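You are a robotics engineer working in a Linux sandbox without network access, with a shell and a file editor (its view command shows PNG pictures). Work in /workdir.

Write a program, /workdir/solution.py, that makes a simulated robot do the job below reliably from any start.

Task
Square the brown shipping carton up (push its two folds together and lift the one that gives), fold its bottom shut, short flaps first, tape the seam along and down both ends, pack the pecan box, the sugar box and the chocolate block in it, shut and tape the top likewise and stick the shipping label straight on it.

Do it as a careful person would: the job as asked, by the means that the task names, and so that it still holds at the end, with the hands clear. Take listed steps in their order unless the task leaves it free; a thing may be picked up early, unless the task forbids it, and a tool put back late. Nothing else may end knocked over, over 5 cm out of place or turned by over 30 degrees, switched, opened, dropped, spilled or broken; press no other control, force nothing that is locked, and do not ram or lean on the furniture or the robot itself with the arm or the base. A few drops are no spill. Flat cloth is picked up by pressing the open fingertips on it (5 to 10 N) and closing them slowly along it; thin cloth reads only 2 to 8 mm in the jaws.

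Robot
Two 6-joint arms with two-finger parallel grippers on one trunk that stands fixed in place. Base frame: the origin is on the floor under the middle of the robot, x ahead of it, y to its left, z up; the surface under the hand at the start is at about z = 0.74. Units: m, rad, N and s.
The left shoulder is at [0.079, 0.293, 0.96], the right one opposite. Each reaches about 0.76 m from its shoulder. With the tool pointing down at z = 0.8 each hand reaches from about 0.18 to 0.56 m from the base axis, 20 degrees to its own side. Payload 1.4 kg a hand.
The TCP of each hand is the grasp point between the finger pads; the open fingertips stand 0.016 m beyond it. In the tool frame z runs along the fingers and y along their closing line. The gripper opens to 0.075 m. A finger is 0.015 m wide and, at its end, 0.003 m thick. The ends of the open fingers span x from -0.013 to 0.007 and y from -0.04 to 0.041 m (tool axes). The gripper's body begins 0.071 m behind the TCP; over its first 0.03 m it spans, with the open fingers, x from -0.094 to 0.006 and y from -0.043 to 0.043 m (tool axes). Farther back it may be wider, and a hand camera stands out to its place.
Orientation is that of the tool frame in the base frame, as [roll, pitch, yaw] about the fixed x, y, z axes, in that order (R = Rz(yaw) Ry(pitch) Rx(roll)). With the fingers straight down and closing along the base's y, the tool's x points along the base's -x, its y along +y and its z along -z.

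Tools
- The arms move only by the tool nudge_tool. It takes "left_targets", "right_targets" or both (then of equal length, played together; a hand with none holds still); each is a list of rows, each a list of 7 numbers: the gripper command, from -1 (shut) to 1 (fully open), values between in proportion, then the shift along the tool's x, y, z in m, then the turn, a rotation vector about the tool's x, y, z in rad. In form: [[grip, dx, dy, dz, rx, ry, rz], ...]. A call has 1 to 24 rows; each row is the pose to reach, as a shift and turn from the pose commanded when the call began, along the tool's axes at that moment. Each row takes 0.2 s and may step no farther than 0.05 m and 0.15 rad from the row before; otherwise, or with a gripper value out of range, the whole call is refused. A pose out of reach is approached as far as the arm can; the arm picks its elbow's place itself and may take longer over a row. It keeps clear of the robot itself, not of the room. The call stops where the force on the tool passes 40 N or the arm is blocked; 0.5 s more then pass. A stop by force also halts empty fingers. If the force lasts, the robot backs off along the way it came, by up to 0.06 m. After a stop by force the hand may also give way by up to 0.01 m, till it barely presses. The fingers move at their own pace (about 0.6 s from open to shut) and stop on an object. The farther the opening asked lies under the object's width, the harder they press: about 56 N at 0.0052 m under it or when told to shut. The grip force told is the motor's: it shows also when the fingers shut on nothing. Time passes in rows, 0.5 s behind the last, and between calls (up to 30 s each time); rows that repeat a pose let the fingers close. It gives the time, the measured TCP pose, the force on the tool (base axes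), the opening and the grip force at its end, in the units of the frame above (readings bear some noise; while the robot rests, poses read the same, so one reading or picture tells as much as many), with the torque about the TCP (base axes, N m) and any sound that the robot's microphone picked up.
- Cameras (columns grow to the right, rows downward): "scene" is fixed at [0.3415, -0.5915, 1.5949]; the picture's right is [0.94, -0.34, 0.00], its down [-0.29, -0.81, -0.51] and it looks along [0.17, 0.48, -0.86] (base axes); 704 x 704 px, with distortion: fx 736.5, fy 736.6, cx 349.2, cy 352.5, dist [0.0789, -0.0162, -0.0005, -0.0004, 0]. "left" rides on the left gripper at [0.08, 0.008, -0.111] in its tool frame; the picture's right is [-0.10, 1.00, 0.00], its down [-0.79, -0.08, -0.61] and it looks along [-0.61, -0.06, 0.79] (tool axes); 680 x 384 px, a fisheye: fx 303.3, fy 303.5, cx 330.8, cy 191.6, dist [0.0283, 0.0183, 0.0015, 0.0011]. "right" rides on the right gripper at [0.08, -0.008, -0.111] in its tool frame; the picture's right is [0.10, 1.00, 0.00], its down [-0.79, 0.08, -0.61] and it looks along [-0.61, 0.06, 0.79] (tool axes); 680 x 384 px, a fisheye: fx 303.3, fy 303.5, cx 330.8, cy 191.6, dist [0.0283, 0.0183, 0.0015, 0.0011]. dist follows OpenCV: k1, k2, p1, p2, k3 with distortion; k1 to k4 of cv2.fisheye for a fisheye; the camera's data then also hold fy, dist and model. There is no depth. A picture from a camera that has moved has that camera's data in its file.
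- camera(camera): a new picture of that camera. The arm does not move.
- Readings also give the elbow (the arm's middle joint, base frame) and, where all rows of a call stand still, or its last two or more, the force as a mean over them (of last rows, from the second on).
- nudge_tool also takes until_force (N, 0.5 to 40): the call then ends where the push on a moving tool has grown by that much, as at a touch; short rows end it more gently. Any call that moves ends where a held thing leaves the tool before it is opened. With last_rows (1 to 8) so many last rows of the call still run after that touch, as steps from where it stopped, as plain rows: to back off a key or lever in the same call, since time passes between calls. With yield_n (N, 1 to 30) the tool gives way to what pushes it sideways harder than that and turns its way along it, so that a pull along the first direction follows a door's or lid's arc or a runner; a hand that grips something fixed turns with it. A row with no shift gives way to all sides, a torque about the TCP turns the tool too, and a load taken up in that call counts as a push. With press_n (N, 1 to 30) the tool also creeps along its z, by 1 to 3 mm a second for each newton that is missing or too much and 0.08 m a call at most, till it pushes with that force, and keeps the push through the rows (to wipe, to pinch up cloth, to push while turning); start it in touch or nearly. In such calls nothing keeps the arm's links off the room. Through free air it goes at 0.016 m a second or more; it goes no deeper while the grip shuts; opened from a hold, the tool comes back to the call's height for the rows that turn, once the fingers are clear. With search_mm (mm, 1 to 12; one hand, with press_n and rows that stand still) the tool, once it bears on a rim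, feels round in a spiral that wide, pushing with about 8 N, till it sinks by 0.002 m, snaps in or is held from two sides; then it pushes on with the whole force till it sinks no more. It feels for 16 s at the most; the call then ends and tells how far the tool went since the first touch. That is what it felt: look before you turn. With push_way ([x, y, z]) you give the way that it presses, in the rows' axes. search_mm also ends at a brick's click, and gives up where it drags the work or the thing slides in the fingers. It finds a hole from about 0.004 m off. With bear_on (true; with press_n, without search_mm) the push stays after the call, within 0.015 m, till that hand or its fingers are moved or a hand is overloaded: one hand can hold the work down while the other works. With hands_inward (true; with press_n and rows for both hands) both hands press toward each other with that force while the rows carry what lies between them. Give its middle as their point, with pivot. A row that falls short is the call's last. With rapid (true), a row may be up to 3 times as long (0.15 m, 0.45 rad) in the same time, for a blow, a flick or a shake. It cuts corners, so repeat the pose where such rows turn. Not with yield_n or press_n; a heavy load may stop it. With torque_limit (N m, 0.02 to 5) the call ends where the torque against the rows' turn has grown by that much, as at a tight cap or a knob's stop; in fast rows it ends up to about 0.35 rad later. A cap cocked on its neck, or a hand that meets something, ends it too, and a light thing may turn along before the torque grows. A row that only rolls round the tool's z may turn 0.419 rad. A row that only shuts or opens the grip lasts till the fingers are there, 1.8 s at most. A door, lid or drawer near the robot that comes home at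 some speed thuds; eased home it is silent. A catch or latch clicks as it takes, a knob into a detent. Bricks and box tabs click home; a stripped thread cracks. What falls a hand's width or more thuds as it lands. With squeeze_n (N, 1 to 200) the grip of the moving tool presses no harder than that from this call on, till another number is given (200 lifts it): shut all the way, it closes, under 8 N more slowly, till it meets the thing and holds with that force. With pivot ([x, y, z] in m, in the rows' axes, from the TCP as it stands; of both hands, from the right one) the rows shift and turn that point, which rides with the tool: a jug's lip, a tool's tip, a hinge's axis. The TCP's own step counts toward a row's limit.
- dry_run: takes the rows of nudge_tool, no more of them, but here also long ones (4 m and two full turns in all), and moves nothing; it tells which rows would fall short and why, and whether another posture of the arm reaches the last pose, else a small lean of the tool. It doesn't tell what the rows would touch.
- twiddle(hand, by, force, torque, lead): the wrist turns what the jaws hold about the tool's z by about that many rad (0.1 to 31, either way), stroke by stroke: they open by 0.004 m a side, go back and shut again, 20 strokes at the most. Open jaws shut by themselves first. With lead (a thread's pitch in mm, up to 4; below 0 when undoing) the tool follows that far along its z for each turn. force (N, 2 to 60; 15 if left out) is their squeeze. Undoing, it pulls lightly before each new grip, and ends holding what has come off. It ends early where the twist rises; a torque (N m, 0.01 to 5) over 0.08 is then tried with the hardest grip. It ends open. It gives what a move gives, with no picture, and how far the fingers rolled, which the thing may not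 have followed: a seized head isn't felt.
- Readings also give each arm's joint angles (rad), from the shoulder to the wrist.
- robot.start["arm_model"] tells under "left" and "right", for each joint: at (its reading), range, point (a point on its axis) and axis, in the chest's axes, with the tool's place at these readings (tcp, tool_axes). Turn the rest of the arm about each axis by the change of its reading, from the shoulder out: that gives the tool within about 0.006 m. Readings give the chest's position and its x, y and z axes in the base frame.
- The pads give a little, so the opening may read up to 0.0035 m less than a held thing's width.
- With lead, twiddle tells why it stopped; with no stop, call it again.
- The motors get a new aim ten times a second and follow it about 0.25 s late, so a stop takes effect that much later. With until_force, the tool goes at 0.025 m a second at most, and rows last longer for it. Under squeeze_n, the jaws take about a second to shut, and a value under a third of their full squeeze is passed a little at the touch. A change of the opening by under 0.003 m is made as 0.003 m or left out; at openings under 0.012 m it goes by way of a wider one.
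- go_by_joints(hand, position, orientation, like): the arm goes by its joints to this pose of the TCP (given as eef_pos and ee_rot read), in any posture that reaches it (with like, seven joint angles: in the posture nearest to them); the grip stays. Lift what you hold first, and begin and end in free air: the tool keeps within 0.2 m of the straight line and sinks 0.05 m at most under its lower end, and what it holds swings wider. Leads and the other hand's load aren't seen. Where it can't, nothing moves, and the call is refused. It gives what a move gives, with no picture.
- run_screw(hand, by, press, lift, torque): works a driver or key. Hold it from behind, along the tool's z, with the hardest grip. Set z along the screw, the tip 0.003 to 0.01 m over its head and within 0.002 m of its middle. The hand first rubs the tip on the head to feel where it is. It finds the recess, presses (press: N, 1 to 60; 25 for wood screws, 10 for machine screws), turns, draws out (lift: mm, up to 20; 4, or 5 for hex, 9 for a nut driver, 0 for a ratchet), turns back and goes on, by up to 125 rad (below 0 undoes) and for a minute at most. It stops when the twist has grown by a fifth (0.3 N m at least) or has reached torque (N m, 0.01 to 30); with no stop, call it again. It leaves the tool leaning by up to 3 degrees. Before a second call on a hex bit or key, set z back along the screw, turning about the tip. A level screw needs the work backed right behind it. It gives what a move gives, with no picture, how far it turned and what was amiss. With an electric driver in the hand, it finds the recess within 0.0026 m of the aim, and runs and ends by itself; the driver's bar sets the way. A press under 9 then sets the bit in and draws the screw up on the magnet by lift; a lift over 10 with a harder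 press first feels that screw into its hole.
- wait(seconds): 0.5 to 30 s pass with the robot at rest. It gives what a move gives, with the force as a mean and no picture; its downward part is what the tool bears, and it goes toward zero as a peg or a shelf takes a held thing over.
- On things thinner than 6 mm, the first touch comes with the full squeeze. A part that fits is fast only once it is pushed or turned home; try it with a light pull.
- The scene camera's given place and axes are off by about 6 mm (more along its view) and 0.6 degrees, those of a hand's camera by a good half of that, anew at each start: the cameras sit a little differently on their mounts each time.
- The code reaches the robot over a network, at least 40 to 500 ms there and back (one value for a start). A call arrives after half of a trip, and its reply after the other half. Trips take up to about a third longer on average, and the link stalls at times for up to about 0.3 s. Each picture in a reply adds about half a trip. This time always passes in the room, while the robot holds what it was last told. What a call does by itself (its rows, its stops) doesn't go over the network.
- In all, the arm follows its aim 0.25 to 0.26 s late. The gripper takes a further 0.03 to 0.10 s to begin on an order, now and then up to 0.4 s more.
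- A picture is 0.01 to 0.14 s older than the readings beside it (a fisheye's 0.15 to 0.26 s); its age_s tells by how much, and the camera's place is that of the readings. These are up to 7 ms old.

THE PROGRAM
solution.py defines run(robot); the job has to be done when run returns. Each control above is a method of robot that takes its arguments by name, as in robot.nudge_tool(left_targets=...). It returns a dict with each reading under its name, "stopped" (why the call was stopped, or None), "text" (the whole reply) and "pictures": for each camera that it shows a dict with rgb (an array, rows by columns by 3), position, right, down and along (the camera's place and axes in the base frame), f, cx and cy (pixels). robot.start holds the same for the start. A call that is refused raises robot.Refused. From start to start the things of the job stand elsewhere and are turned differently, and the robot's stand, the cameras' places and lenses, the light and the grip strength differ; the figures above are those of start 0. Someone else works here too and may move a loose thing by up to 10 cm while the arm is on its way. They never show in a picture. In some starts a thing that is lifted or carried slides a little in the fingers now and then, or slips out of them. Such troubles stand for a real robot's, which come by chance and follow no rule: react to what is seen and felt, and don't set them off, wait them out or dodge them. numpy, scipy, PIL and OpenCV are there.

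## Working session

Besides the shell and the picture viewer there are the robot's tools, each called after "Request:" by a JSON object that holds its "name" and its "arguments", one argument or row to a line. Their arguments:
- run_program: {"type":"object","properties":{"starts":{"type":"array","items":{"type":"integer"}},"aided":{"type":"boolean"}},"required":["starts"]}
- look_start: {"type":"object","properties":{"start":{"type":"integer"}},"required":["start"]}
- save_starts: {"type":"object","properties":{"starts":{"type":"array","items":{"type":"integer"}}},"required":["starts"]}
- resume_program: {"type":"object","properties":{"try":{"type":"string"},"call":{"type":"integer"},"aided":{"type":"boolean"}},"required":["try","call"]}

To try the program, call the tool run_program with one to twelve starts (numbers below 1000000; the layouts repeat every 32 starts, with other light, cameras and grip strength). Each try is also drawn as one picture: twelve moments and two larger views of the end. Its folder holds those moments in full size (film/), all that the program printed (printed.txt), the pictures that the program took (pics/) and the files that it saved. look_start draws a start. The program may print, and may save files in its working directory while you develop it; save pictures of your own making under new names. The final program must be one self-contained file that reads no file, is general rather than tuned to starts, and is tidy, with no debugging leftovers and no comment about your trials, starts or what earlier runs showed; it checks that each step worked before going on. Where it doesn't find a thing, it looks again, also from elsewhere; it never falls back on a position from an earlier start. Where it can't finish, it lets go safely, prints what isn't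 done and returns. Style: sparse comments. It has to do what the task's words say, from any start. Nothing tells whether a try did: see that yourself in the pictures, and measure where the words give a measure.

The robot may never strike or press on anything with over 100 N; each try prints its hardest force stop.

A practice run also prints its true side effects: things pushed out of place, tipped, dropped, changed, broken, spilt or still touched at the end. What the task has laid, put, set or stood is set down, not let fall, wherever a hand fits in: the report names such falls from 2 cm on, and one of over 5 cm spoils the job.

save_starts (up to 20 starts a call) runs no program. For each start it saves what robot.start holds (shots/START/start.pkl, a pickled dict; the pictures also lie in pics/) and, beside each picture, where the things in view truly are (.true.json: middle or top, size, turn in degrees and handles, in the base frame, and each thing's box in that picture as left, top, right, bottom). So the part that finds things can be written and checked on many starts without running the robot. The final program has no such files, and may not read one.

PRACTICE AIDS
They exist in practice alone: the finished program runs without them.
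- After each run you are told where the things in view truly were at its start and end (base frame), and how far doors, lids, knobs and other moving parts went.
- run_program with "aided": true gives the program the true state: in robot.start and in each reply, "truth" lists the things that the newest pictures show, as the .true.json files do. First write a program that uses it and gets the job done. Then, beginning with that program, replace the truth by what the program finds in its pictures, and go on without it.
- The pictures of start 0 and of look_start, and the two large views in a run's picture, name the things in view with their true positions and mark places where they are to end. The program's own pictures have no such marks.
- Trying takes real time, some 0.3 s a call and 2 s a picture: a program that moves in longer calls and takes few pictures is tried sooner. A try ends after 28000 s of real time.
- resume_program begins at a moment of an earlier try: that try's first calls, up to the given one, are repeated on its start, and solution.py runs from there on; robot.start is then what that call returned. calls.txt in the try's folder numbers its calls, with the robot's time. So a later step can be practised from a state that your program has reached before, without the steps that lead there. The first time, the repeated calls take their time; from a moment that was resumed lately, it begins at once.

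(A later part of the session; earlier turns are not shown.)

```bash
cd /workdir; ls; wc -l src/*.py; cat src/f_fold.py
```

```text
dev
pics
runs
shots
solution.py
src
start0
  217 src/a_kin.py
  276 src/b_see.py
  136 src/c_things.py
  219 src/d_body.py
  168 src/e_look.py
  393 src/f_fold.py
  332 src/g_tape.py
  135 src/h_pack.py
  108 src/i_label.py
   42 src/x_job.py
 2026 total
# ---------------------------------------------------------------- folding

FLAT_PLACE, TUCK_PLACE, SEAM_PLACE, ROLL_PLACE = vec(0.42, 0.02, 0), vec(0.41, -0.04, 10), vec(0.45, 0, 68), vec(0.47, 0, 76)
RING = np.array([vec(0.14 * cos(a), 0.14 * sin(a), z) for a in range(0, 360, 10) for z in (TABLE + 0.01, FEEDER_TOP)])
PAD, ASTRIDE, PRISING, SLIDING = vec(0.007, 0, 0.016), 0.045, 0.016, 47
ALONG_FOLDS = 0, -0.035, 0.035
SQUEEZE = (17, 15), (22, 18), (30, 18), (38, 16), (45, 14), (48, 13), (55, 13), (65, 11.5), (75, 10), (85, 9), (95, 8.5)


def between(a, b, n):
    return np.linspace(a, b, n)


def near(place, reach, step, turns=(0,)):
    """Places round this one."""
    ticks = np.arange(-reach, reach + 1e-6, step)
    return [place + shift for shift in itertools.product(ticks, ticks, turns)]


def shifted(place, left, ahead=0.0):
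    return place + Rz(place[2]) @ vec(ahead, left, 0)


def fingertip(h, place, point, tilt, force=(0, 0, 0), pitch=20, at=TIP):
    """A fingertip at a point given about the flat carton's middle."""
    G = Rz(place[2])
    return touch(h, vec(*place[:2], TABLE) + G @ point, G @ Rx(-SIDE[h] * tilt) @ Ry(-pitch) @ DOWN, G @ force, at)


def pressing(h, start, place, down, ahead=np.zeros(3), up=0.0):
    """A fingertip on this hand's half of the flat carton, at a spot that was well clear of the trunk at the start."""
    out = np.clip(0.32 - start[0] + SIDE[h] * 0.11 * sin(start[2]), 0.01, 0.08)
    return fingertip(h, place, vec(out, SIDE[h] * 0.11, 0.011 + up), 10, Rz(-place[2]) @ ahead - down * Z)


def folds(angle):
    """The left fold and the right one, once the walls have opened by this angle."""
    left = vec(0, 0.19, CARD)
    return left, left + vec(0, -LENGTH - WIDTH * cos(angle), WIDTH * sin(angle))


def slid(place, angle, share=1.0):
    """The carton slides to the right as it opens, so that it needs no more room than it did flat."""
    return shifted(place, -share * WIDTH * (1 - cos(np.clip(angle, SLIDING, 90)) / cos(SLIDING)))


def prop(place, angle, force, up):
    """The edge of the left fingertips in the crease of their fold. At first they stand on the table as a stop."""
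    A, C = folds(angle)
    push = force * unit(C - A)
    height, load = (-0.003, vec(0, min(0, 4 + push[1]), -8 * (up == 0))) if angle < SLIDING else (0.004, push * (0, 1, 0.7))
    return fingertip('left', place, A + (height + up) * Z, np.interp(angle, [55, 105], [25, 57]), load, 14, PAD - 0.003 * Y)


def prise(h, place, angle, force=0.0, down=0.0, off=0.0, up=0.0):
    """One right fingertip in the crease of its fold; it gets its height from the other, which rests on the table."""
    A, C = folds(angle)
    return prop(place, angle, force, up) if h == 'left' else fingertip(
        h, place, C + vec(0, -off, up - 0.002), 25, force * unit(A - C) - down * Z, 12, PAD + (0.003 + PRISING / 2) * Y)


def squeeze(h, place, angle, force=0.0, off=0.0, up=0.0):
    """Once the walls have parted, the shut right fingers lie against their fold."""
    A, C = folds(angle)
    return prop(place, angle, force, up) if h == 'left' else fingertip(
        h, place, C + vec(0, -0.004 * ramp(angle, 20, 90) - off, up - 0.012), np.interp(angle, [20, 90], [7, -15]), force * unit(A - C))


def overbend(place, angle, force):
    slant = np.interp(angle, [105, 135], [22, 5])
    return fingertip('right', place, folds(angle)[1] - vec(0, 0.006, 0.006), -20, force * vec(0, sin(slant), -cos(slant)))


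def pinch(k, name, angle, along, lean, roll):
    """The jaws across a flap; lean turns the fingers in the flap's plane."""
    hinge, d, n = k.flap(name, angle)
    side = k.v if name in SIDE else k.u
    z = side * sin(lean) - d * cos(lean)
    return hinge + 0.057 * d + along * side, frame(z, cross(roll * n, z))


def poke(k, h, angle, force=0.0, off=0.0):
    """Shut fingers on this hand's short flap."""
    hinge, d, n = k.flap(h, angle)
    R = k.R @ Ry(-15) @ Rx(-SIDE[h] * np.interp(angle, [30, 100], [35, 22])) @ DOWN
    return touch(h, hinge + 0.055 * d + (0.004 + off) * n - 0.02 * k.v, R, -force * n)


def tuck(k, h, angle, force=0.0, off=0.0):
    """Likewise, but turned to reach down into the carton."""
    hinge, d, n = k.flap(h, angle)
    s, Q, lean = SIDE[h], k.R @ Ry(-8), np.interp(angle, [50, 135], [38, 25])
    z = Q @ vec(0, -s * sin(lean), -cos(lean))
    return touch(h, hinge + 0.043 * d + (0.002 + off) * n + 0.01 * k.v, frame(z, cross(s * Q @ X, z)), -force * n, PAD)


def shove(k, h, angle, r, force=0.0, off=0.0, side=0.0, u=0.065, tilt=None):
    """Shut fingers on this hand's long flap, r from its hinge, with the seam running toward the robot."""
    s = SIDE[h]
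    hinge, d, n = k.flap('far' if h == 'left' else 'near', angle)
    R = k.R @ Rz(-90) @ Rx(-s * (tilt or np.interp(angle, [30, 90], [45, 30]))) @ Ry(-20) @ DOWN
    return touch(h, hinge + r * d + (0.004 + off) * n + u * k.u, R, -force * n - s * side * k.v)


def astride(k, force=0.0, off=0.0, up=0.0):
    """The left fingers on both sides of their long flap: one backs it, the other holds the near short flap down."""
    point = k.at(WIDTH / 2 + CARD + off, 0.075 + 1.6 * max(0, up - 0.015), up - 0.008)
    return touch('left', point, k.R @ Rz(-90) @ Rx(-5) @ Ry(-53) @ DOWN, -force * k.v - 2 * (up == 0) * Z, TIP + ASTRIDE / 2 * Y)


def span(k, v, u, force, z=0.002):
    """The left hand's fingertips on the shut flaps; its jaws open across the seam."""
    return touch('left', k.at(v, u, z), k.R @ Rz(-90) @ Ry(-35) @ DOWN, -force * Z, PAD)


def clasp(h, place, angle, clear=0.0, force=0.0, off=0.0):
    """Level fingers on a long wall: the left tip is a pivot, and the open right jaws roll the carton about it."""
    k = carton(place, Rx(angle), SHUT, OPEN)
    slant, lean = (14, 31) if h == 'left' else (angle + 48, np.interp(angle, [0, 30, 90], [11, 7, 4]))
    n, T = SIDE[h] * k.v, Rz(place[2] - 90) @ Ry(slant)
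    z = T[:, 0] * sin(lean) - n * cos(lean)
    point = k.c + clear * Z + (WIDTH / 2 + CARD + 0.002 + off) * n + 0.035 * k.u + 0.01 * k.R[:, 2]
    return touch(h, point, frame(z, cross(-T[:, 2], z)), 0.5 * (clear > 0) * Z - force * n)


class Folder(Looker):
    """Handles the carton."""

    def both(self, pose, *steps, **options):
        """Moves both hands through pose(hand, *step)."""
        self.move({h: [pose(h, *step) for step in steps] for h in SIDE}, **options)

    def gap(self, P, place, *but):
        """How far points about a place stay from the things on the table."""
        return distance(self.boxes('table', *but), P @ Rz(place[2]).T + vec(*place[:2], 0)).min()

    def carton_spot(self, place):
        """The place nearest to this one with room for the carton to turn."""
        return choose(near(place, 0.06, 0.01), lambda p: norm((p - place) * (1.5, 1, 0)) / 8,
                      lambda p: [self.gap(RING, p, 'carton', 'flat carton')], 0.015)

    def room_at_folds(self, place):
        for pose, *steps in ((prise, (2, 0, 0, 0.03, 0.001)), (prise, (2, 0, 0, 0.03, 0.05), (10, 26)), (squeeze, (12, 0, 0.01), (60, 12), (95, 9))):
            for h in SIDE:
                yield self.ease(h, [pose(h, slid(place, step[0]), *step) for step in steps], ('table', 'flat carton', 'carton'), 0)

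    def flat_spot(self, now):
        """Where to square the carton: near the usual place, with room for it and for both hands."""
        P = lattice(KINDS['flat carton'].solid, 0.02)

        def cost(option):
            place, along = option
            return 0.04 * norm((place - FLAT_PLACE) * (1.5, 1, 0.004)) + 0.05 * abs(along) - 0.001 * (place is now)

        def worth(option):
            place, along = option
            yield place[0] - 0.388
            yield 0.007 + self.gap(P, place, 'flat carton')
            yield from self.room_at_folds(shifted(place, 0.014, along))
            yield from (0.012 + self.gap(P, p, 'flat carton') for p in between(place, now, 5)[1:4])
            yield from (self.ease(h, [pressing(h, now, place, 8, -3 * X)], ('table', 'flat carton'), 0) for h in SIDE)

        return choose(itertools.product([now, *near(FLAT_PLACE, 0.14, 0.02, (0, -10, 10, -20, 20))], ALONG_FOLDS), cost, worth, 0.012)[0]

    def drag_flat(self):
        """Slides the flat carton under two fingertips to where it can be squared."""
        place = self.find('flat carton', SIDE)
        goal = self.flat_spot(place)
        for _ in range(4):
            self.say('flat', place, '->', goal, choose.most)  # DEV
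            if norm((goal - place) * (1, 1, 0.002)) < 0.015:
                break
            for h in SIDE:
                self.travel(h, pressing(h, place, place, 0, up=0.05), 0)
            if self.still_there('flat carton', 'scene', *SIDE):
                way = {h: pressing(h, place, goal, 0)[0] - pressing(h, place, place, 0)[0] for h in SIDE}
                self.both(pressing, (place, place, 0), (place, place, 8))
                self.move({h: [pressing(h, place, p, 8, 3.5 * unit(way[h])) for p in between(place, goal, 5)] for h in SIDE}, step=0.012)
                self.move({h: [self.pose(h), back(self.pose(h), 0.05)] for h in SIDE})
            place = self.find('flat carton', SIDE)
        return place

    def push_folds(self, pose, place, *steps, **options):
        """Takes both hands through (angle, force) steps; gives how much farther apart they are than the folds would be."""
        self.both(pose, *((place, *step) for step in steps), **options)
        spare = norm(self.tip('left') - self.tip('right')) - norm(np.subtract(*folds(steps[-1][0])))
        self.peek('push %s spare %d lag %s' % (steps[-1], spare * 1e3, [round(norm(self.sent[h][0] - self.read(h)[0]) * 1e3) for h in SIDE]))  # DEV
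        if spare < -0.04 and steps[-1][0] < 50:
            raise Trouble('a fingertip has slid off its fold')
        return spare

    def part_walls(self, place):
        """Pushes the flat carton's folds together and lifts the right one."""
        self.approach(*((h, prise(h, place, 2, 0, 0, 0.03, 0.05), opening) for h, opening in (('left', 0), ('right', PRISING))))
        self.both(prise, (place, 2, 0, 0, 0.03, 0.018))
        self.both(prise, (place, 2, 0, 5, 0.03), step=0.005)
        self.push_folds(prise, place, (2, 0, 3, 0.03), (2, 2, 3), (2, 8, 3), step=0.003)
        shut = self.push_folds(prise, place, (7, 14), (8, 22))
        spare = self.push_folds(prise, place, (9, 27), (12, 27), (22, 22), (33, 18))
        self.both(prise, (place, 20, 12), (place, 12, 5), (place, 12, 0, 0, 0.02))
        if spare > shut + 0.008:
            raise Trouble('the folds do not give')
        self.jaws('right', 0)

    def bend_over(self, place):
        """Holds the walls well past upright, so that they spring back to square."""
        tip = (self.tip('right') - vec(*place[:2], TABLE)) @ Rz(place[2])
        angle = 180 - deg(np.arcsin(np.clip((tip[2] + 0.008) / WIDTH, 0.8, 0.96)))
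        place = shifted(place, tip[1] + 0.006 - folds(angle)[1][1])
        self.go('right', overbend(place, angle, 8))
        self.withdraw('left', 0.1)
        self.go('right', *(overbend(place, a, 10) for a in between(angle, 139, 4)[1:]))
        self.wait(15)
        self.peek('over %d' % angle)  # DEV
        self.go('right', *(overbend(place, a, force) for a, force in ((110, 5), (90, 0), (75, -1), (60, -2))))
        self.withdraw('right')

    def square(self):
        angle = 90 + self.carton.skew if self.carton else 0
        flat, angle = angle < 6, max(angle, 12)
        if flat:
            if self.carton:
                self.note('flat carton', self.carton.place)
                del self.world['carton']
            self.carton = None
            place = self.drag_flat()
            del self.world['flat carton']
            self.expect(carton(place, LYING, OPEN, OPEN)._replace(skew=-88.0).put(place))
        place, share = shifted(self.carton.place, 0.014 + WIDTH / 2 * (cos(90 + self.carton.skew) - 1)), np.interp(angle, [15, 35], [1, 0])
        outcomes = [self.carton._replace(skew=float(a - 90)).put(shifted(slid(place, a + 30, share), WIDTH / 2 * (1 - cos(a)))) for a in (90, 65, 40, 10)]
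        place = shifted(place, 0, choose(ALONG_FOLDS, lambda a: 0.05 * abs(a), lambda a: self.room_at_folds(shifted(place, 0, a)), 0.012))
        self.say('at folds', place, choose.most)  # DEV
        with self.handling(*outcomes, skew=12):
            if flat:
                self.part_walls(place)
            else:
                self.approach(*((h, squeeze(h, place, angle, 0, 0.03, 0.06), 0) for h in SIDE))
                self.both(squeeze, (place, angle, 0, 0.03, 0.018), (place, angle, 0, 0.03), step=0.008)
            self.both(squeeze, (place, angle, 0, 0.012), (place, angle, 3), (place, angle, 10), step=0.008)
            self.peek('seated')  # DEV
            for step in SQUEEZE:
                if step[0] > angle and self.push_folds(squeeze, slid(place, step[0], share), step) > 0.035:
                    raise Trouble('the folds do not give')
            self.bend_over(place)
        if abs(self.carton.skew) > 7:
            raise Trouble('the carton is not square')

    def lug(self, h, poses):
        """Pinches a flap at the first pose, and takes the carton through the others."""
        self.approach((h, back(poses[0], 0.055), 0.05))
        self.go(h, poses[0])
        self.jaws(h, 0, squeeze_n=200)
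        if not 0.001 < self.width(h) < 0.008:
            raise Trouble('no flap came between the fingers')
        self.go(h, *poses[1:])
        self.peek('lugged')  # DEV
        self.withdraw(h, 0.06, 0.05)

    def best_grasp(self, options):
        """Of (handicap, hand, poses) the hand and the poses that suit the arm best."""
        def whole(poses):
            return [back(poses[0], 0.055), *poses, back(poses[-1], 0.035)]

        return choose(options, lambda o: 0.01 * (o[0] - min(0.35, margin(o[1], whole(o[2])))),
                      lambda o: [self.ease(o[1], whole(o[2]), ('carton', 'table'), 0.03)], 0.005)[1:]

    def swivel(self, place):
        """Drags the standing carton by a long flap to a place, unless it is there."""
        for _ in range(4):
            k = self.carton
            if norm((k.place - place) * (1, 1, 0.003)) < 0.025:
                return
            way = [k.put(p) for p in between(k.place, place, 5)]
            with self.handling(way[-1], k):
                self.lug(*self.best_grasp(
                    (0.005 * abs(flex) + abs(along) + 0.001 * abs(lean), h, [pinch(s, name, flex, along, lean, roll) for s in way])
                    for h, name, along, lean, flex, roll in itertools.product(
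                        SIDE, ('near', 'far'), (-0.05, 0, 0.05), (-40, -20, 0, 20, 40), (0, -12), (1, -1))))

    def stand_up(self):
        """Lifts the lying carton by its uppermost bottom flap, and sets it down on its top flaps."""
        k = self.carton._replace(skew=0.0)
        goal = self.carton_spot(TUCK_PLACE)

        def way(s, lean, swing, dip, flex):
            places = [k.place + (goal - k.place) * vec(t, t, 0) + ramp(t, 0.3, 1) * (s * swing - k.place[2]) * Z for t in between(0, 1, 8)]
            steps = [(k.put(p, Ry(84 * t - 84), 0.018), -7) for p, t in zip(places, between(0, 1, 8))]
            steps += [(k.put(places[-1], STANDING, -0.002), 0), (k.put(goal, STANDING), flex)]
            first = pinch(k, 'far', 0, 0, -s * lean, s)[0], pinch(k, 'far', -dip, 0, -s * lean, s)[1]
            return [first, *(pinch(c, 'far', angle, 0, -s * lean, s) for c, angle in steps)]

        options = [(0.002 * abs(lean - 35) + 0.002 * abs(s * swing - goal[2]) + 0.004 * (dip + flex), h, way(s, lean, swing, dip, flex))
                   for (h, s), lean, swing, dip, flex in itertools.product(SIDE.items(), (30, 40, 50), (10, 20, 30), (15, 25), (0, 8))]
        with self.handling(k.put(goal, STANDING), k, skew=6):
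            self.lug(*self.best_grasp(options))
        if self.carton.R[2, 2] < 0.5:
            raise Trouble('the carton still lies on its side')

    def poke_flaps(self):
        k = self.carton
        with self.handling(k._replace(upper=(50, 50, 0, 0), skew=0.0), k, flaps=(15, 15, 3, 3)):
            self.approach(*((h, poke(k, h, 0, off=0.03), 0) for h in SIDE))
            self.both(partial(poke, k), (5, 1), (10, 2), (20, 3), (35, 4), (65, 4), (95, 4), step=0.012)
            self.wait(3)
            self.peek('poked')  # DEV
            self.both(partial(poke, k), (70,), (45, 0, 0.01), (20, 0, 0.04))

    def tuck_flaps(self):
        k, angles = self.carton, dict.fromkeys(SIDE, 138)
        with self.handling(k._replace(upper=TUCKED), k, flaps=(10, 10, 3, 3)):
            self.approach(*((h, tuck(k, h, 45, off=0.035), 0) for h in SIDE))
            self.both(partial(tuck, k), (50,), (90, 4), (115, 5), (138, 6), step=0.012)
            for _ in range(3):
                for h in SIDE:
                    hinge, d, n = k.flap(h, 150)
                    tip = self.tip(h, PAD) - hinge
                    angles[h] = min(165, angles[h] + 0.8 * deg(np.arctan2(tip @ n - 0.002, tip @ d)))
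                self.move({h: [tuck(k, h, angles[h], 6)] for h in SIDE}, step=0.008)
            self.wait(15)
            self.peek('tucked %d %d' % tuple(angles.values()))  # DEV
            self.both(partial(tuck, k), (110,), (80,), (50, 0, 0.03))

    def fold_short(self):
        """Folds both short flaps in, so far that they stay level once they have sprung back."""
        self.swivel(self.carton_spot(TUCK_PLACE))
        if min(self.carton.upper[:2]) < 35:
            self.poke_flaps()
        if min(self.carton.upper[:2]) > 20:
            self.tuck_flaps()
        if min(self.carton.upper[:2]) < 65:
            raise Trouble('a short flap has not stayed down')

    def fold_long(self):
        """Folds the long flaps down one by one, each against the other hand, and lets them spring half open."""
        k, angles = self.carton, vec(0, 10, 22, 35, 50, 70, 90)
        levers = np.interp(angles, [35, 70], [0.052, 0.06])
        forces = np.minimum(0.024 * angles, 0.5) / levers + 4 * (angles == 90)
        across = forces * cos(angles)

        def fold(h, counter):
            self.move({h: [shove(k, h, *step) for step in zip(angles, levers, forces)], OTHER[h]: counter}, step=0.01)
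            self.peek('down')  # DEV
            if max((self.tip(h) - k.at(SIDE[h] * 0.03, 0, 0)) @ way for way in (SIDE[h] * k.v, Z)) > 0.02:
                raise Trouble('a long flap does not go down')

        with self.handling(*(k._replace(upper=upper) for upper in (AJAR, (90, 90, 55, 0), TUCKED)), flaps=(1, 1, 10, 10)):
            self.approach(('left', astride(k, off=0.02, up=0.05), ASTRIDE))
            self.go('left', astride(k, off=0.02, up=0.025), astride(k, off=0.01))
            self.travel('right', shove(k, 'right', 0, 0.052, off=0.03), 0)
            fold('right', [astride(k, force) for force in across])
            self.go('left', astride(k, off=0.02), astride(k, off=0.02, up=0.05))
            self.expect(k._replace(upper=(90, 90, 90, 0)))
            self.travel('left', shove(k, 'left', 0, 0.052, off=0.03), 0)
            fold('left', [shove(k, 'right', 90, 0.06, 10 + 0.8 * force, side=0.7 * force) for force in across])
            self.wait(12)
            self.both(partial(shove, k), (70, 0.06), (45, 0.06, 0, 0.015))
        if min(self.carton.upper[2:]) < 40:
            raise Trouble('a long flap is not folded')

    def roll_on_end(self):
        """Lifts the carton between both hands, and rolls it forward by a quarter turn."""
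        k, force = self.carton, 7
        goal = self.carton_spot(ROLL_PLACE)
        with self.handling(carton(goal - vec(0.02, 0, 0), ON_END, OPEN, SHUT), k.put(goal)):
            self.approach(*((h, clasp(h, k.place, 0, off=0.03), opening) for h, opening in (('left', 0), ('right', 0.068))))
            self.both(clasp, (k.place, 0), (k.place, 0, 0, force), (goal, 0, 0.008, force), step=0.01, turn=0.06)
            self.both(clasp, *((goal, angle, 0.012, force) for angle in between(7.5, 90, 12)), step=0.012, turn=0.07)
            self.peek('rolled')  # DEV
            self.both(clasp, (goal, 90, -0.004, force), (goal, 90, -0.002), (goal, 90, 0, 0, 0.03), step=0.008)

    def roll_upright(self):
        """Lifts the carton by its uppermost top flap, so that it swings upright."""
        k = self.carton
        goal = self.carton_spot(TUCK_PLACE)

        def way(lean):
            steps = [(k.put(k.place + (goal - k.place) * vec(t, t, ramp(t, 0.3, 1)), Rx(90 * t - 90), 0.015), 18 * t) for t in between(0, 1, 7)]
            steps += [(k.put(goal, STANDING), 8), (k.put(goal, STANDING, -0.001), 0)]
            return [pinch(k, 'right', 0, 0, lean, -1),
                    *(loaded('right', *pinch(s, 'right', a, 0, lean, -1), (s.c, 1.2 * Z)) for s, a in steps)]

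        with self.handling(k.put(goal, STANDING), k):
            self.lug(*self.best_grasp([(0.004 * abs(lean - 22), 'right', way(lean)) for lean in (12, 22, 32)]))

    def turn_over(self):
        if self.carton.lower == OPEN:
            self.roll_on_end()
        if self.carton.lower == SHUT and self.carton.R[2, 2] < 0.5:
            self.roll_upright()
        if self.carton.lower == OPEN or self.carton.R[2, 2] < 0.5:
            raise Trouble('the carton is not upright')
```

```bash
cd /workdir; cat src/a_kin.py src/d_body.py
```

```text
"""Squares a flat carton, tapes its bottom, packs it, tapes its top and labels it."""
import itertools
from contextlib import contextmanager, suppress
from functools import partial
from typing import NamedTuple

import cv2
import numpy as np
from scipy.spatial.distance import cdist
from scipy.spatial.transform import Rotation

X, Y, Z = np.eye(3)
SIDE = {'left': 1, 'right': -1}
OTHER = {'left': 'right', 'right': 'left'}
TABLE = 0.74
rad, deg, norm = np.radians, np.degrees, np.linalg.norm


class Trouble(Exception):
    """A step that did not work out."""


# ---------------------------------------------------------------- geometry

def vec(*a):
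    return np.array(a, float)


def unit(v):
    return np.asarray(v, float) / norm(v)


def sin(degrees):
    return np.sin(rad(degrees))


def cos(degrees):
    return np.cos(rad(degrees))


def wrap(degrees, period=360):
    return (degrees + period / 2) % period - period / 2


def rotv(v):
    return cv2.Rodrigues(np.asarray(v, float))[0]


def logr(R):
    return Rotation.from_matrix(R).as_rotvec()


def Rx(degrees):
    return rotv(X * rad(degrees))


def Ry(degrees):
    return rotv(Y * rad(degrees))


def Rz(degrees):
    return rotv(Z * rad(degrees))


def cross(a, b):
    return vec(a[1] * b[2] - a[2] * b[1], a[2] * b[0] - a[0] * b[2], a[0] * b[1] - a[1] * b[0])


def frame(z, x):
    z = unit(z)
    x = unit(x - z * (x @ z))
    return np.column_stack([x, cross(z, x), z])


def heading(v):
    return deg(np.arctan2(v[1], v[0]))


def box(centre, size, R=np.eye(3)):
    return np.asarray(centre, float), R, np.asarray(size, float) / 2


def placed(boxes, p, R):
    return [(p + R @ c, R @ A, half) for c, A, half in boxes]


def distance(boxes, P):
    """How far each point lies outside the nearest box."""
    c, R, half = (np.array(column) for column in zip(*boxes))
    d = np.abs((P - c[:, None]) @ R) - half[:, None]
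    return (norm(np.maximum(d, 0), axis=-1) + np.minimum(d.max(-1), 0)).min(0)


def lattice(boxes, step):
    """Points that fill the boxes."""
    out = []
    for c, R, half in boxes:
        ticks = [np.linspace(-h, h, int(2 * h / step) + 2) if h > 0.003 else [0] for h in half]
        out.append(c + np.array(list(itertools.product(*ticks))) @ R.T)
    return np.vstack(out)


def balls(a, b, n, r, r2=None):
    return np.column_stack([np.linspace(a, b, n), np.linspace(r, r2 or r, n)])


def apart(A, B):
    """The gap between two sets of balls."""
    return (cdist(A[:, :3], B[:, :3]) - A[:, 3:] - B[:, 3]).min()


# ---------------------------------------------------------------- the arms

DOWN = frame(-Z, -X)
TIP = vec(0, 0, 0.016)
LOW = vec(-2.583, -1.536, 0.035, -1.536, 0.035, -2.059)
HIGH = vec(3.019, 2.059, 3.054, 1.536, 3.107, 2.059)
STIFFNESS = vec(80, 80, 80, 10, 10, 10)
TRUNK = [box([0, 0, 0.8], [0.1, 0.1, 1.6]), box([0.06, 0, 0.872], [0.23, 0.9, 0.054]),
         *(box([0.06, y, 0.95], [0.11, 0.11, 0.12]) for y in (-0.3, 0.3))]


def ik(h, p, R):
    """Joint angles for a tool pose, and the least distance to a joint limit (below 0: out of reach)."""
    s, z = SIDE[h], R[:, 2]
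    w = p - 0.1663 * z - 0.044 * R[:, 0] - vec(0.06, 0.3 * s, 0.96)
    az = np.arctan2(w[1], w[0])
    e, n = vec(np.cos(az), np.sin(az), 0), vec(-np.sin(az), np.cos(az), 0)
    pitch = np.arctan2(z @ e, z[2]) % (2 * np.pi)
    a, b = w @ e - 0.02 - 0.074 * np.sin(pitch), w[2] - 0.074 * np.cos(pitch)
    l1, l2 = 0.264, np.hypot(0.06, 0.245)
    c = (a * a + b * b - l1 * l1 - l2 * l2) / (2 * l1 * l2)
    bend = np.arccos(np.clip(c, -1, 1))
    q2 = np.arctan2(a, b) - np.arctan2(l2 * np.sin(bend), l1 + l2 * np.cos(bend))
    q3 = bend + np.arctan2(0.06, 0.245)
    x0 = np.cos(pitch) * e - np.sin(pitch) * Z
    q6 = -s * np.arctan2(R[:, 0] @ cross(z, x0), R[:, 0] @ x0)
    q = vec(-s * az, q2, q3, pitch - q2 - q3, np.arccos(np.clip(-s * (z @ n), -1, 1)), q6)
    return q, min((q - LOW).min(), (HIGH - q).min(), 10 * (l1 + l2 - np.hypot(a, b)) - 0.015)


def links(h, q):
    """Shoulder, elbow, fourth joint and wrist."""
    e = vec(np.cos(q[0]), -SIDE[h] * np.sin(q[0]), 0)
    upper, fore, across, last = (np.sin(t) * e + np.cos(t) * Z
                                 for t in (q[1], q[1] + q[2], q[1] + q[2] + np.pi / 2, q[1] + q[2] + q[3]))
    shoulder = vec(0.06, 0.3 * SIDE[h], 0.96) + 0.02 * e
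    elbow = shoulder + 0.264 * upper
    fourth = elbow + 0.245 * fore - 0.06 * across
    return shoulder, elbow, fourth, fourth + 0.074 * last


def fk(h, q):
    s = SIDE[h]
    R = rotv(Z * -s * q[0]) @ rotv(Y * q[1:4].sum()) @ rotv(X * s * (np.pi / 2 - q[4])) @ rotv(Z * -s * q[5])
    return links(h, q)[3] + 0.1663 * R[:, 2] + 0.044 * R[:, 0], R


def axes(h, q):
    """A point on each joint's axis, and its direction."""
    s = SIDE[h]
    shoulder, elbow, fourth, wrist = links(h, q)
    A = rotv(Z * -s * q[0])
    B = A @ rotv(Y * q[1:4].sum())
    z = B @ rotv(X * s * (np.pi / 2 - q[4])) @ Z
    return (np.array([vec(0.06, 0.3 * s, 0.96), shoulder, elbow, fourth, wrist, wrist]),
            np.array([-s * Z, A @ Y, A @ Y, A @ Y, -s * B @ X, -s * z]))


def torques(h, q, point, force):
    P, A = axes(h, q)
    return (A * np.cross(point - P, force)).sum(1)


def own_weight(h, q):
    """Roughly the torques that the arm's weight puts on its joints."""
    P, A = axes(h, q)
    p, R = fk(h, q)
    middles = np.array([(P[1] + P[2]) / 2, (P[2] + P[3]) / 2, (P[3] + P[4]) / 2, p + R @ vec(-0.04, 0, -0.11)])
    borne = vec(14, 10, 4.5, 8) * (np.arange(6)[:, None] < [2, 3, 4, 6])
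    levers = borne @ middles - borne.sum(1)[:, None] * P
    return A[:, 1] * levers[:, 0] - A[:, 0] * levers[:, 1]


def loaded(h, p, R, *loads):
    """The pose to command so that the soft arm rests at (p, R) while it exerts these (point, force) loads."""
    q = ik(h, p, R)[0]
    return fk(h, q + sum(torques(h, q, point, force) for point, force in loads) / STIFFNESS)


def touch(h, point, R, force=np.zeros(3), at=TIP):
    """The command that brings the tool's point `at` to `point`, pushing with `force`."""
    return loaded(h, point - R @ at, R, (point, force))


def back(pose, by):
    return pose[0] - by * pose[1][:, 2], pose[1]


def hand_balls(width):
    """The gripper with its camera as balls (x, y, z, radius) in the tool frame."""
    parts = [balls([-0.044, 0, -0.11], [-0.044, 0, -0.15], 3, 0.03), balls([0, 0, -0.118], [0.08, 0, -0.115], 6, 0.01, 0.019)]
    for s, (x0, x1) in itertools.product((-1, 1), ((0.002, -0.005), (-0.004, -0.044), (-0.008, -0.083))):
        parts.append(balls([x0, s * (width / 2 + 0.002), 0.012], [x1, s * (width / 2 + 0.012), -0.052], 7, 0.005, 0.013))
    parts += [balls([-0.081, y, -0.086], [-0.007, y, -0.086], 5, 0.017) for y in (-0.029, 0, 0.029)]
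    return np.vstack(parts)


def arm_balls(h, q, hand):
    p, R = fk(h, q)
    shoulder, elbow, fourth, wrist = links(h, q)
    motor = unit(cross(rotv(Z * -SIDE[h] * q[0]) @ Y, wrist - fourth))
    return np.vstack([np.column_stack([p + hand[:, :3] @ R.T, hand[:, 3]]),
                      balls(shoulder, elbow, 5, 0.05), balls(elbow, fourth, 8, 0.05, 0.04), balls(fourth, wrist, 2, 0.04),
                      balls(wrist - 0.03 * motor, wrist - 0.065 * motor, 2, 0.037)])


# ---------------------------------------------------------------- moving

EMPTY = np.zeros((0, 4))
FRICTION = vec(0.3, 0.5, 0.5, 0.06, 0.04, 0.04)
JOINT_REACH = vec(0.45, 0.45, 0.35, 0.25, 0.2, 0.1)


class Slipped(Trouble):
    """What a hand held has left it."""


def margin(h, poses):
    return min(ik(h, *pose)[1] for pose in poses)


def choose(options, cost, worth, enough):
    """The option of the most worth less cost; its worth is the least of the figures that worth(option) gives, and enough at most."""
    best, most = None, -np.inf
    for price, option in sorted(((cost(option), option) for option in options), key=lambda pair: pair[0]):
        if enough - price <= most:
            break
        value = enough
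        for figure in worth(option):
            value = min(value, figure)
            if value - price <= most:
                break
        else:
            best, most = option, value - price
    choose.most = most  # DEV
    return best


def find_way(q0, q1, room, want):
    """Joint angles by which to pass from q0 to q1 so that room(q) stays over want, or over what the ends have."""
    ends = [(q, room(q) - 0.003) for q in (q0, q1)]

    def span(a, b):
        return norm((a - b) * JOINT_REACH)

    def free(a, b):
        n = int(span(a, b) / 0.015) + 1
        between = (a + (b - a) * i / n for i in sorted(range(1, n + 1), key=lambda i: -(i & -i)))
        return all(room(q) > min(want, *(gap + 0.15 * span(q, end) for end, gap in ends)) for q in between)

    if free(q0, q1):
        return [q1]
    rng, trees = np.random.default_rng(0), [[[q0]], [[q1]]]
    for turn in range(1500):
        this, that = trees[turn % 2], trees[1 - turn % 2]
        aim = np.clip(q0 + (q1 - q0) * rng.random() + rng.normal(size=6) * 0.45, LOW + 0.15, HIGH - 0.15)
        branch = min(this, key=lambda way: span(way[-1], aim))
        q = branch[-1] + (aim - branch[-1]) * min(1, rng.choice([0.04, 0.15]) / span(branch[-1], aim))
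        if q[2] < 0.45 or not free(branch[-1], q):
            continue
        this.append(branch + [q])
        rest = min(that, key=lambda way: span(way[-1], q))
        if free(q, rest[-1]):
            way, short, i = (this[-1] + rest[::-1])[::1 - 2 * (turn % 2)], [], 0
            while i < len(way) - 1:
                i = next(j for j in range(len(way) - 1, i, -1) if j == i + 1 or free(way[i], way[j]))
                short.append(way[i])
            return short
    return None


class Body:
    """Moves the arms in true poses, round what is known to be in the way."""

    def __init__(self, robot):
        self.robot, self.rig, self.reply, self.heard = robot, Rig(), robot.start, ''
        self.sent = {h: self.read(h) for h in SIDE}
        self.opening = {h: self.width(h) for h in SIDE}
        self.load = dict.fromkeys(SIDE, EMPTY)
        self.world = {'table': [box([0.77, 0, TABLE - 0.05], [1.2, 2, 0.1])]}

    def read(self, h):
        return vec(*self.reply[h + '_eef_pos']), Rotation.from_euler('xyz', self.reply[h + '_ee_rot']).as_matrix()

    def pose(self, h):
        return fk(h, self.rig.joints(h, self.read(h)))

    def aim(self, h):
        return fk(h, self.rig.joints(h, self.sent[h]))

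    def tip(self, h, at=TIP):
        p, R = self.pose(h)
        return p + R @ at

    def width(self, h):
        return self.reply[h + '_width']

    def push(self, h, point, *known):
        """The force that the arm exerts at this point, from how far its joints trail their aim."""
        q = ik(h, *self.read(h))[0]
        spare = (ik(h, *self.sent[h])[0] - q) * STIFFNESS - sum(torques(h, q, *load) for load in known)
        return np.linalg.lstsq(np.column_stack([torques(h, q, point, e) / FRICTION for e in np.eye(3)]), spare / FRICTION, rcond=None)[0]

    def wait(self, seconds):
        self.reply = self.robot.wait(seconds=seconds)

    def rows(self, ways, step, turn):
        """The poses of both hands in steps, as the robot has to read them."""
        rows, at = {h: [] for h in ways}, {h: self.aim(h) for h in ways}
        for i in range(max(map(len, ways.values()))):
            to = {h: way[min(i, len(way) - 1)] for h, way in ways.items()}
            spin = {h: logr(to[h][1] @ at[h][1].T) for h in ways}
            n = int(max(max(norm(to[h][0] - at[h][0]) / step, norm(spin[h]) / turn) for h in ways) - 1e-6) + 1
            for h, (p, R) in at.items():
                poses = [(p + (to[h][0] - p) * t, rotv(spin[h] * t) @ R) for t in np.arange(1, n + 1) / n]
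                if margin(h, poses) < -0.12:
                    raise Trouble(f'the {h} hand cannot reach {to[h][0].round(2)}')
                rows[h] += [self.rig.reading(h, pose) for pose in poses]
            at = to
        return rows

    def move(self, ways, step=0.015, turn=0.1, opening=None, **options):
        """Takes each hand through its list of poses; the jaws go to their new opening along the way."""
        rows, before = self.rows(ways, step, turn), dict(self.opening)
        total = max(map(len, rows.values()))
        for part in np.array_split(np.arange(total), -(-total // 24)):
            targets = {}
            for h in ways:
                (p, R), widths = self.sent[h], np.linspace(before[h], (opening or before).get(h, before[h]), total + 1)[1:]
                targets[h + '_targets'] = [vec(np.clip(widths[i] / 0.0375 - 1, -1, 1), *R.T @ (rows[h][i][0] - p),
                                               *logr(R.T @ rows[h][i][1])).tolist() for i in part]
                self.opening[h] = widths[part[-1]]
            self.reply = self.robot.nudge_tool(**targets, **options)
            self.heard += str(self.reply.get('heard') or '')
            self.sent.update({h: rows[h][part[-1]] for h in ways})
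            why = self.reply['stopped'] or next((text for key, text in self.reply.items() if 'out of reach' in key), None)
            if why:
                idle = {h: [self.aim(h)] for h in SIDE if h not in ways and self.reply['stopped']}
                self.sent = {h: self.read(h) if h in ways or h in idle else self.sent[h] for h in SIDE}
                if any(norm(self.aim(h)[0] - way[0][0]) > 0.01 for h, way in idle.items()):
                    self.move({**{h: [self.aim(h)] for h in ways}, **idle})
                if 'left the tool' in str(why):
                    self.load = dict.fromkeys(SIDE, EMPTY)
                    raise Slipped(why)
                raise Trouble(why)

    def go(self, h, *poses, opening=None, **options):
        self.move({h: poses}, opening=None if opening is None else {h: opening}, **options)

    def jaws(self, h, opening, **options):
        self.go(h, self.aim(h), opening=opening, **options)

    def settle(self, h, pose):
        """Goes to a pose through free air, and makes up for most of what the joints' friction leaves."""
        self.go(h, pose)
        p, R = self.pose(h)
        self.go(h, (pose[0] + 0.7 * np.clip(pose[0] - p, -0.008, 0.008), pose[1]))

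    def shape(self, h, width=None):
        return np.vstack([hand_balls(self.width(h) if width is None else width), self.load[h]])

    def boxes(self, *but):
        return [b for name, boxes in self.world.items() if name not in but for b in boxes]

    def room(self, h, but=(), width=None, alone=False):
        """A function of the joint angles: how far this arm stays from everything else."""
        hand, boxes, o = self.shape(h, width), self.boxes(*but), OTHER[h]
        other = arm_balls(o, ik(o, *self.pose(o))[0], self.shape(o))

        def gap(q):
            B = arm_balls(h, q, hand)
            trunk = (distance(TRUNK, B[:len(hand), :3]) - B[:len(hand), 3]).min()
            return min((distance(boxes, B[:, :3]) - B[:, 3]).min(), 1 if alone else apart(B, other), trunk, 5 * trunk)
        return gap

    def ease(self, h, poses, but=(), width=None):
        """One figure, in m, for how well poses keep off things and off the joints' limits."""
        solved = [ik(h, *pose) for pose in poses]
        least = 0.1 * (min(m for _, m in solved) - 0.03)
        if least < 0:
            return least - 0.05
        room = self.room(h, but, width, alone=True)
        return min(least, *(room(q) for q, _ in solved))

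    def travel(self, h, pose, opening=None):
        """Takes a hand to a pose by a free way."""
        if opening is not None and abs(opening - self.opening[h]) > 0.003:
            self.jaws(h, opening)
        q0, (q1, spare), room = ik(h, *self.aim(h))[0], ik(h, *pose), self.room(h)
        if norm((q1 - q0) * JOINT_REACH) < 0.002:
            return
        way = spare > 0 and (find_way(q0, q1, room, 0.03) or find_way(q0, q1, room, 0.01))
        if not way:
            raise Trouble(f'the {h} hand has no free way to {pose[0].round(2)}')
        poses = [self.aim(h)]
        for a, b in zip([q0] + way, way):
            fine = [fk(h, q) for q in np.linspace(a, b, int(np.abs(b - a).max() / 0.01) + 2)]
            for this, (p, R) in zip(fine, fine[1:]):
                if norm(p - poses[-1][0]) > 0.04 or norm(logr(R @ poses[-1][1].T)) > 0.135:
                    poses.append(this)
            poses.append(fine[-1])
        self.go(h, *poses[1:], step=0.045, turn=0.14)
        if norm(self.pose(h)[0] - pose[0]) > (0.04 if len(self.load[h]) else 0.016):
            self.sent[h] = self.read(h)
            self.go(h, pose)
            if norm(self.pose(h)[0] - pose[0]) > 0.04:
                raise Trouble(f'the {h} hand does not get to {pose[0].round(2)}')

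    def withdraw(self, h, by=0.05, opening=None):
        """Lets off the push and backs the hand away along its fingers."""
        if opening is not None:
            self.go(h, self.pose(h))
            self.jaws(h, opening)
        pose = self.pose(h)
        self.go(h, next((back(pose, d) for d in (by, by / 2) if margin(h, [back(pose, d)]) > 0), pose), step=0.02)

    def let_go(self):
        """Lets off all push at once, opens the jaws if they hold something, and backs both hands away."""
        with suppress(Trouble):
            self.move({h: [self.pose(h)] for h in SIDE})
        for h in SIDE:
            with suppress(Trouble):
                self.load[h] = EMPTY
                self.withdraw(h, 0.06, max(self.opening[h], self.width(h) + 0.015) if self.width(h) > 0.001 else 0)
```

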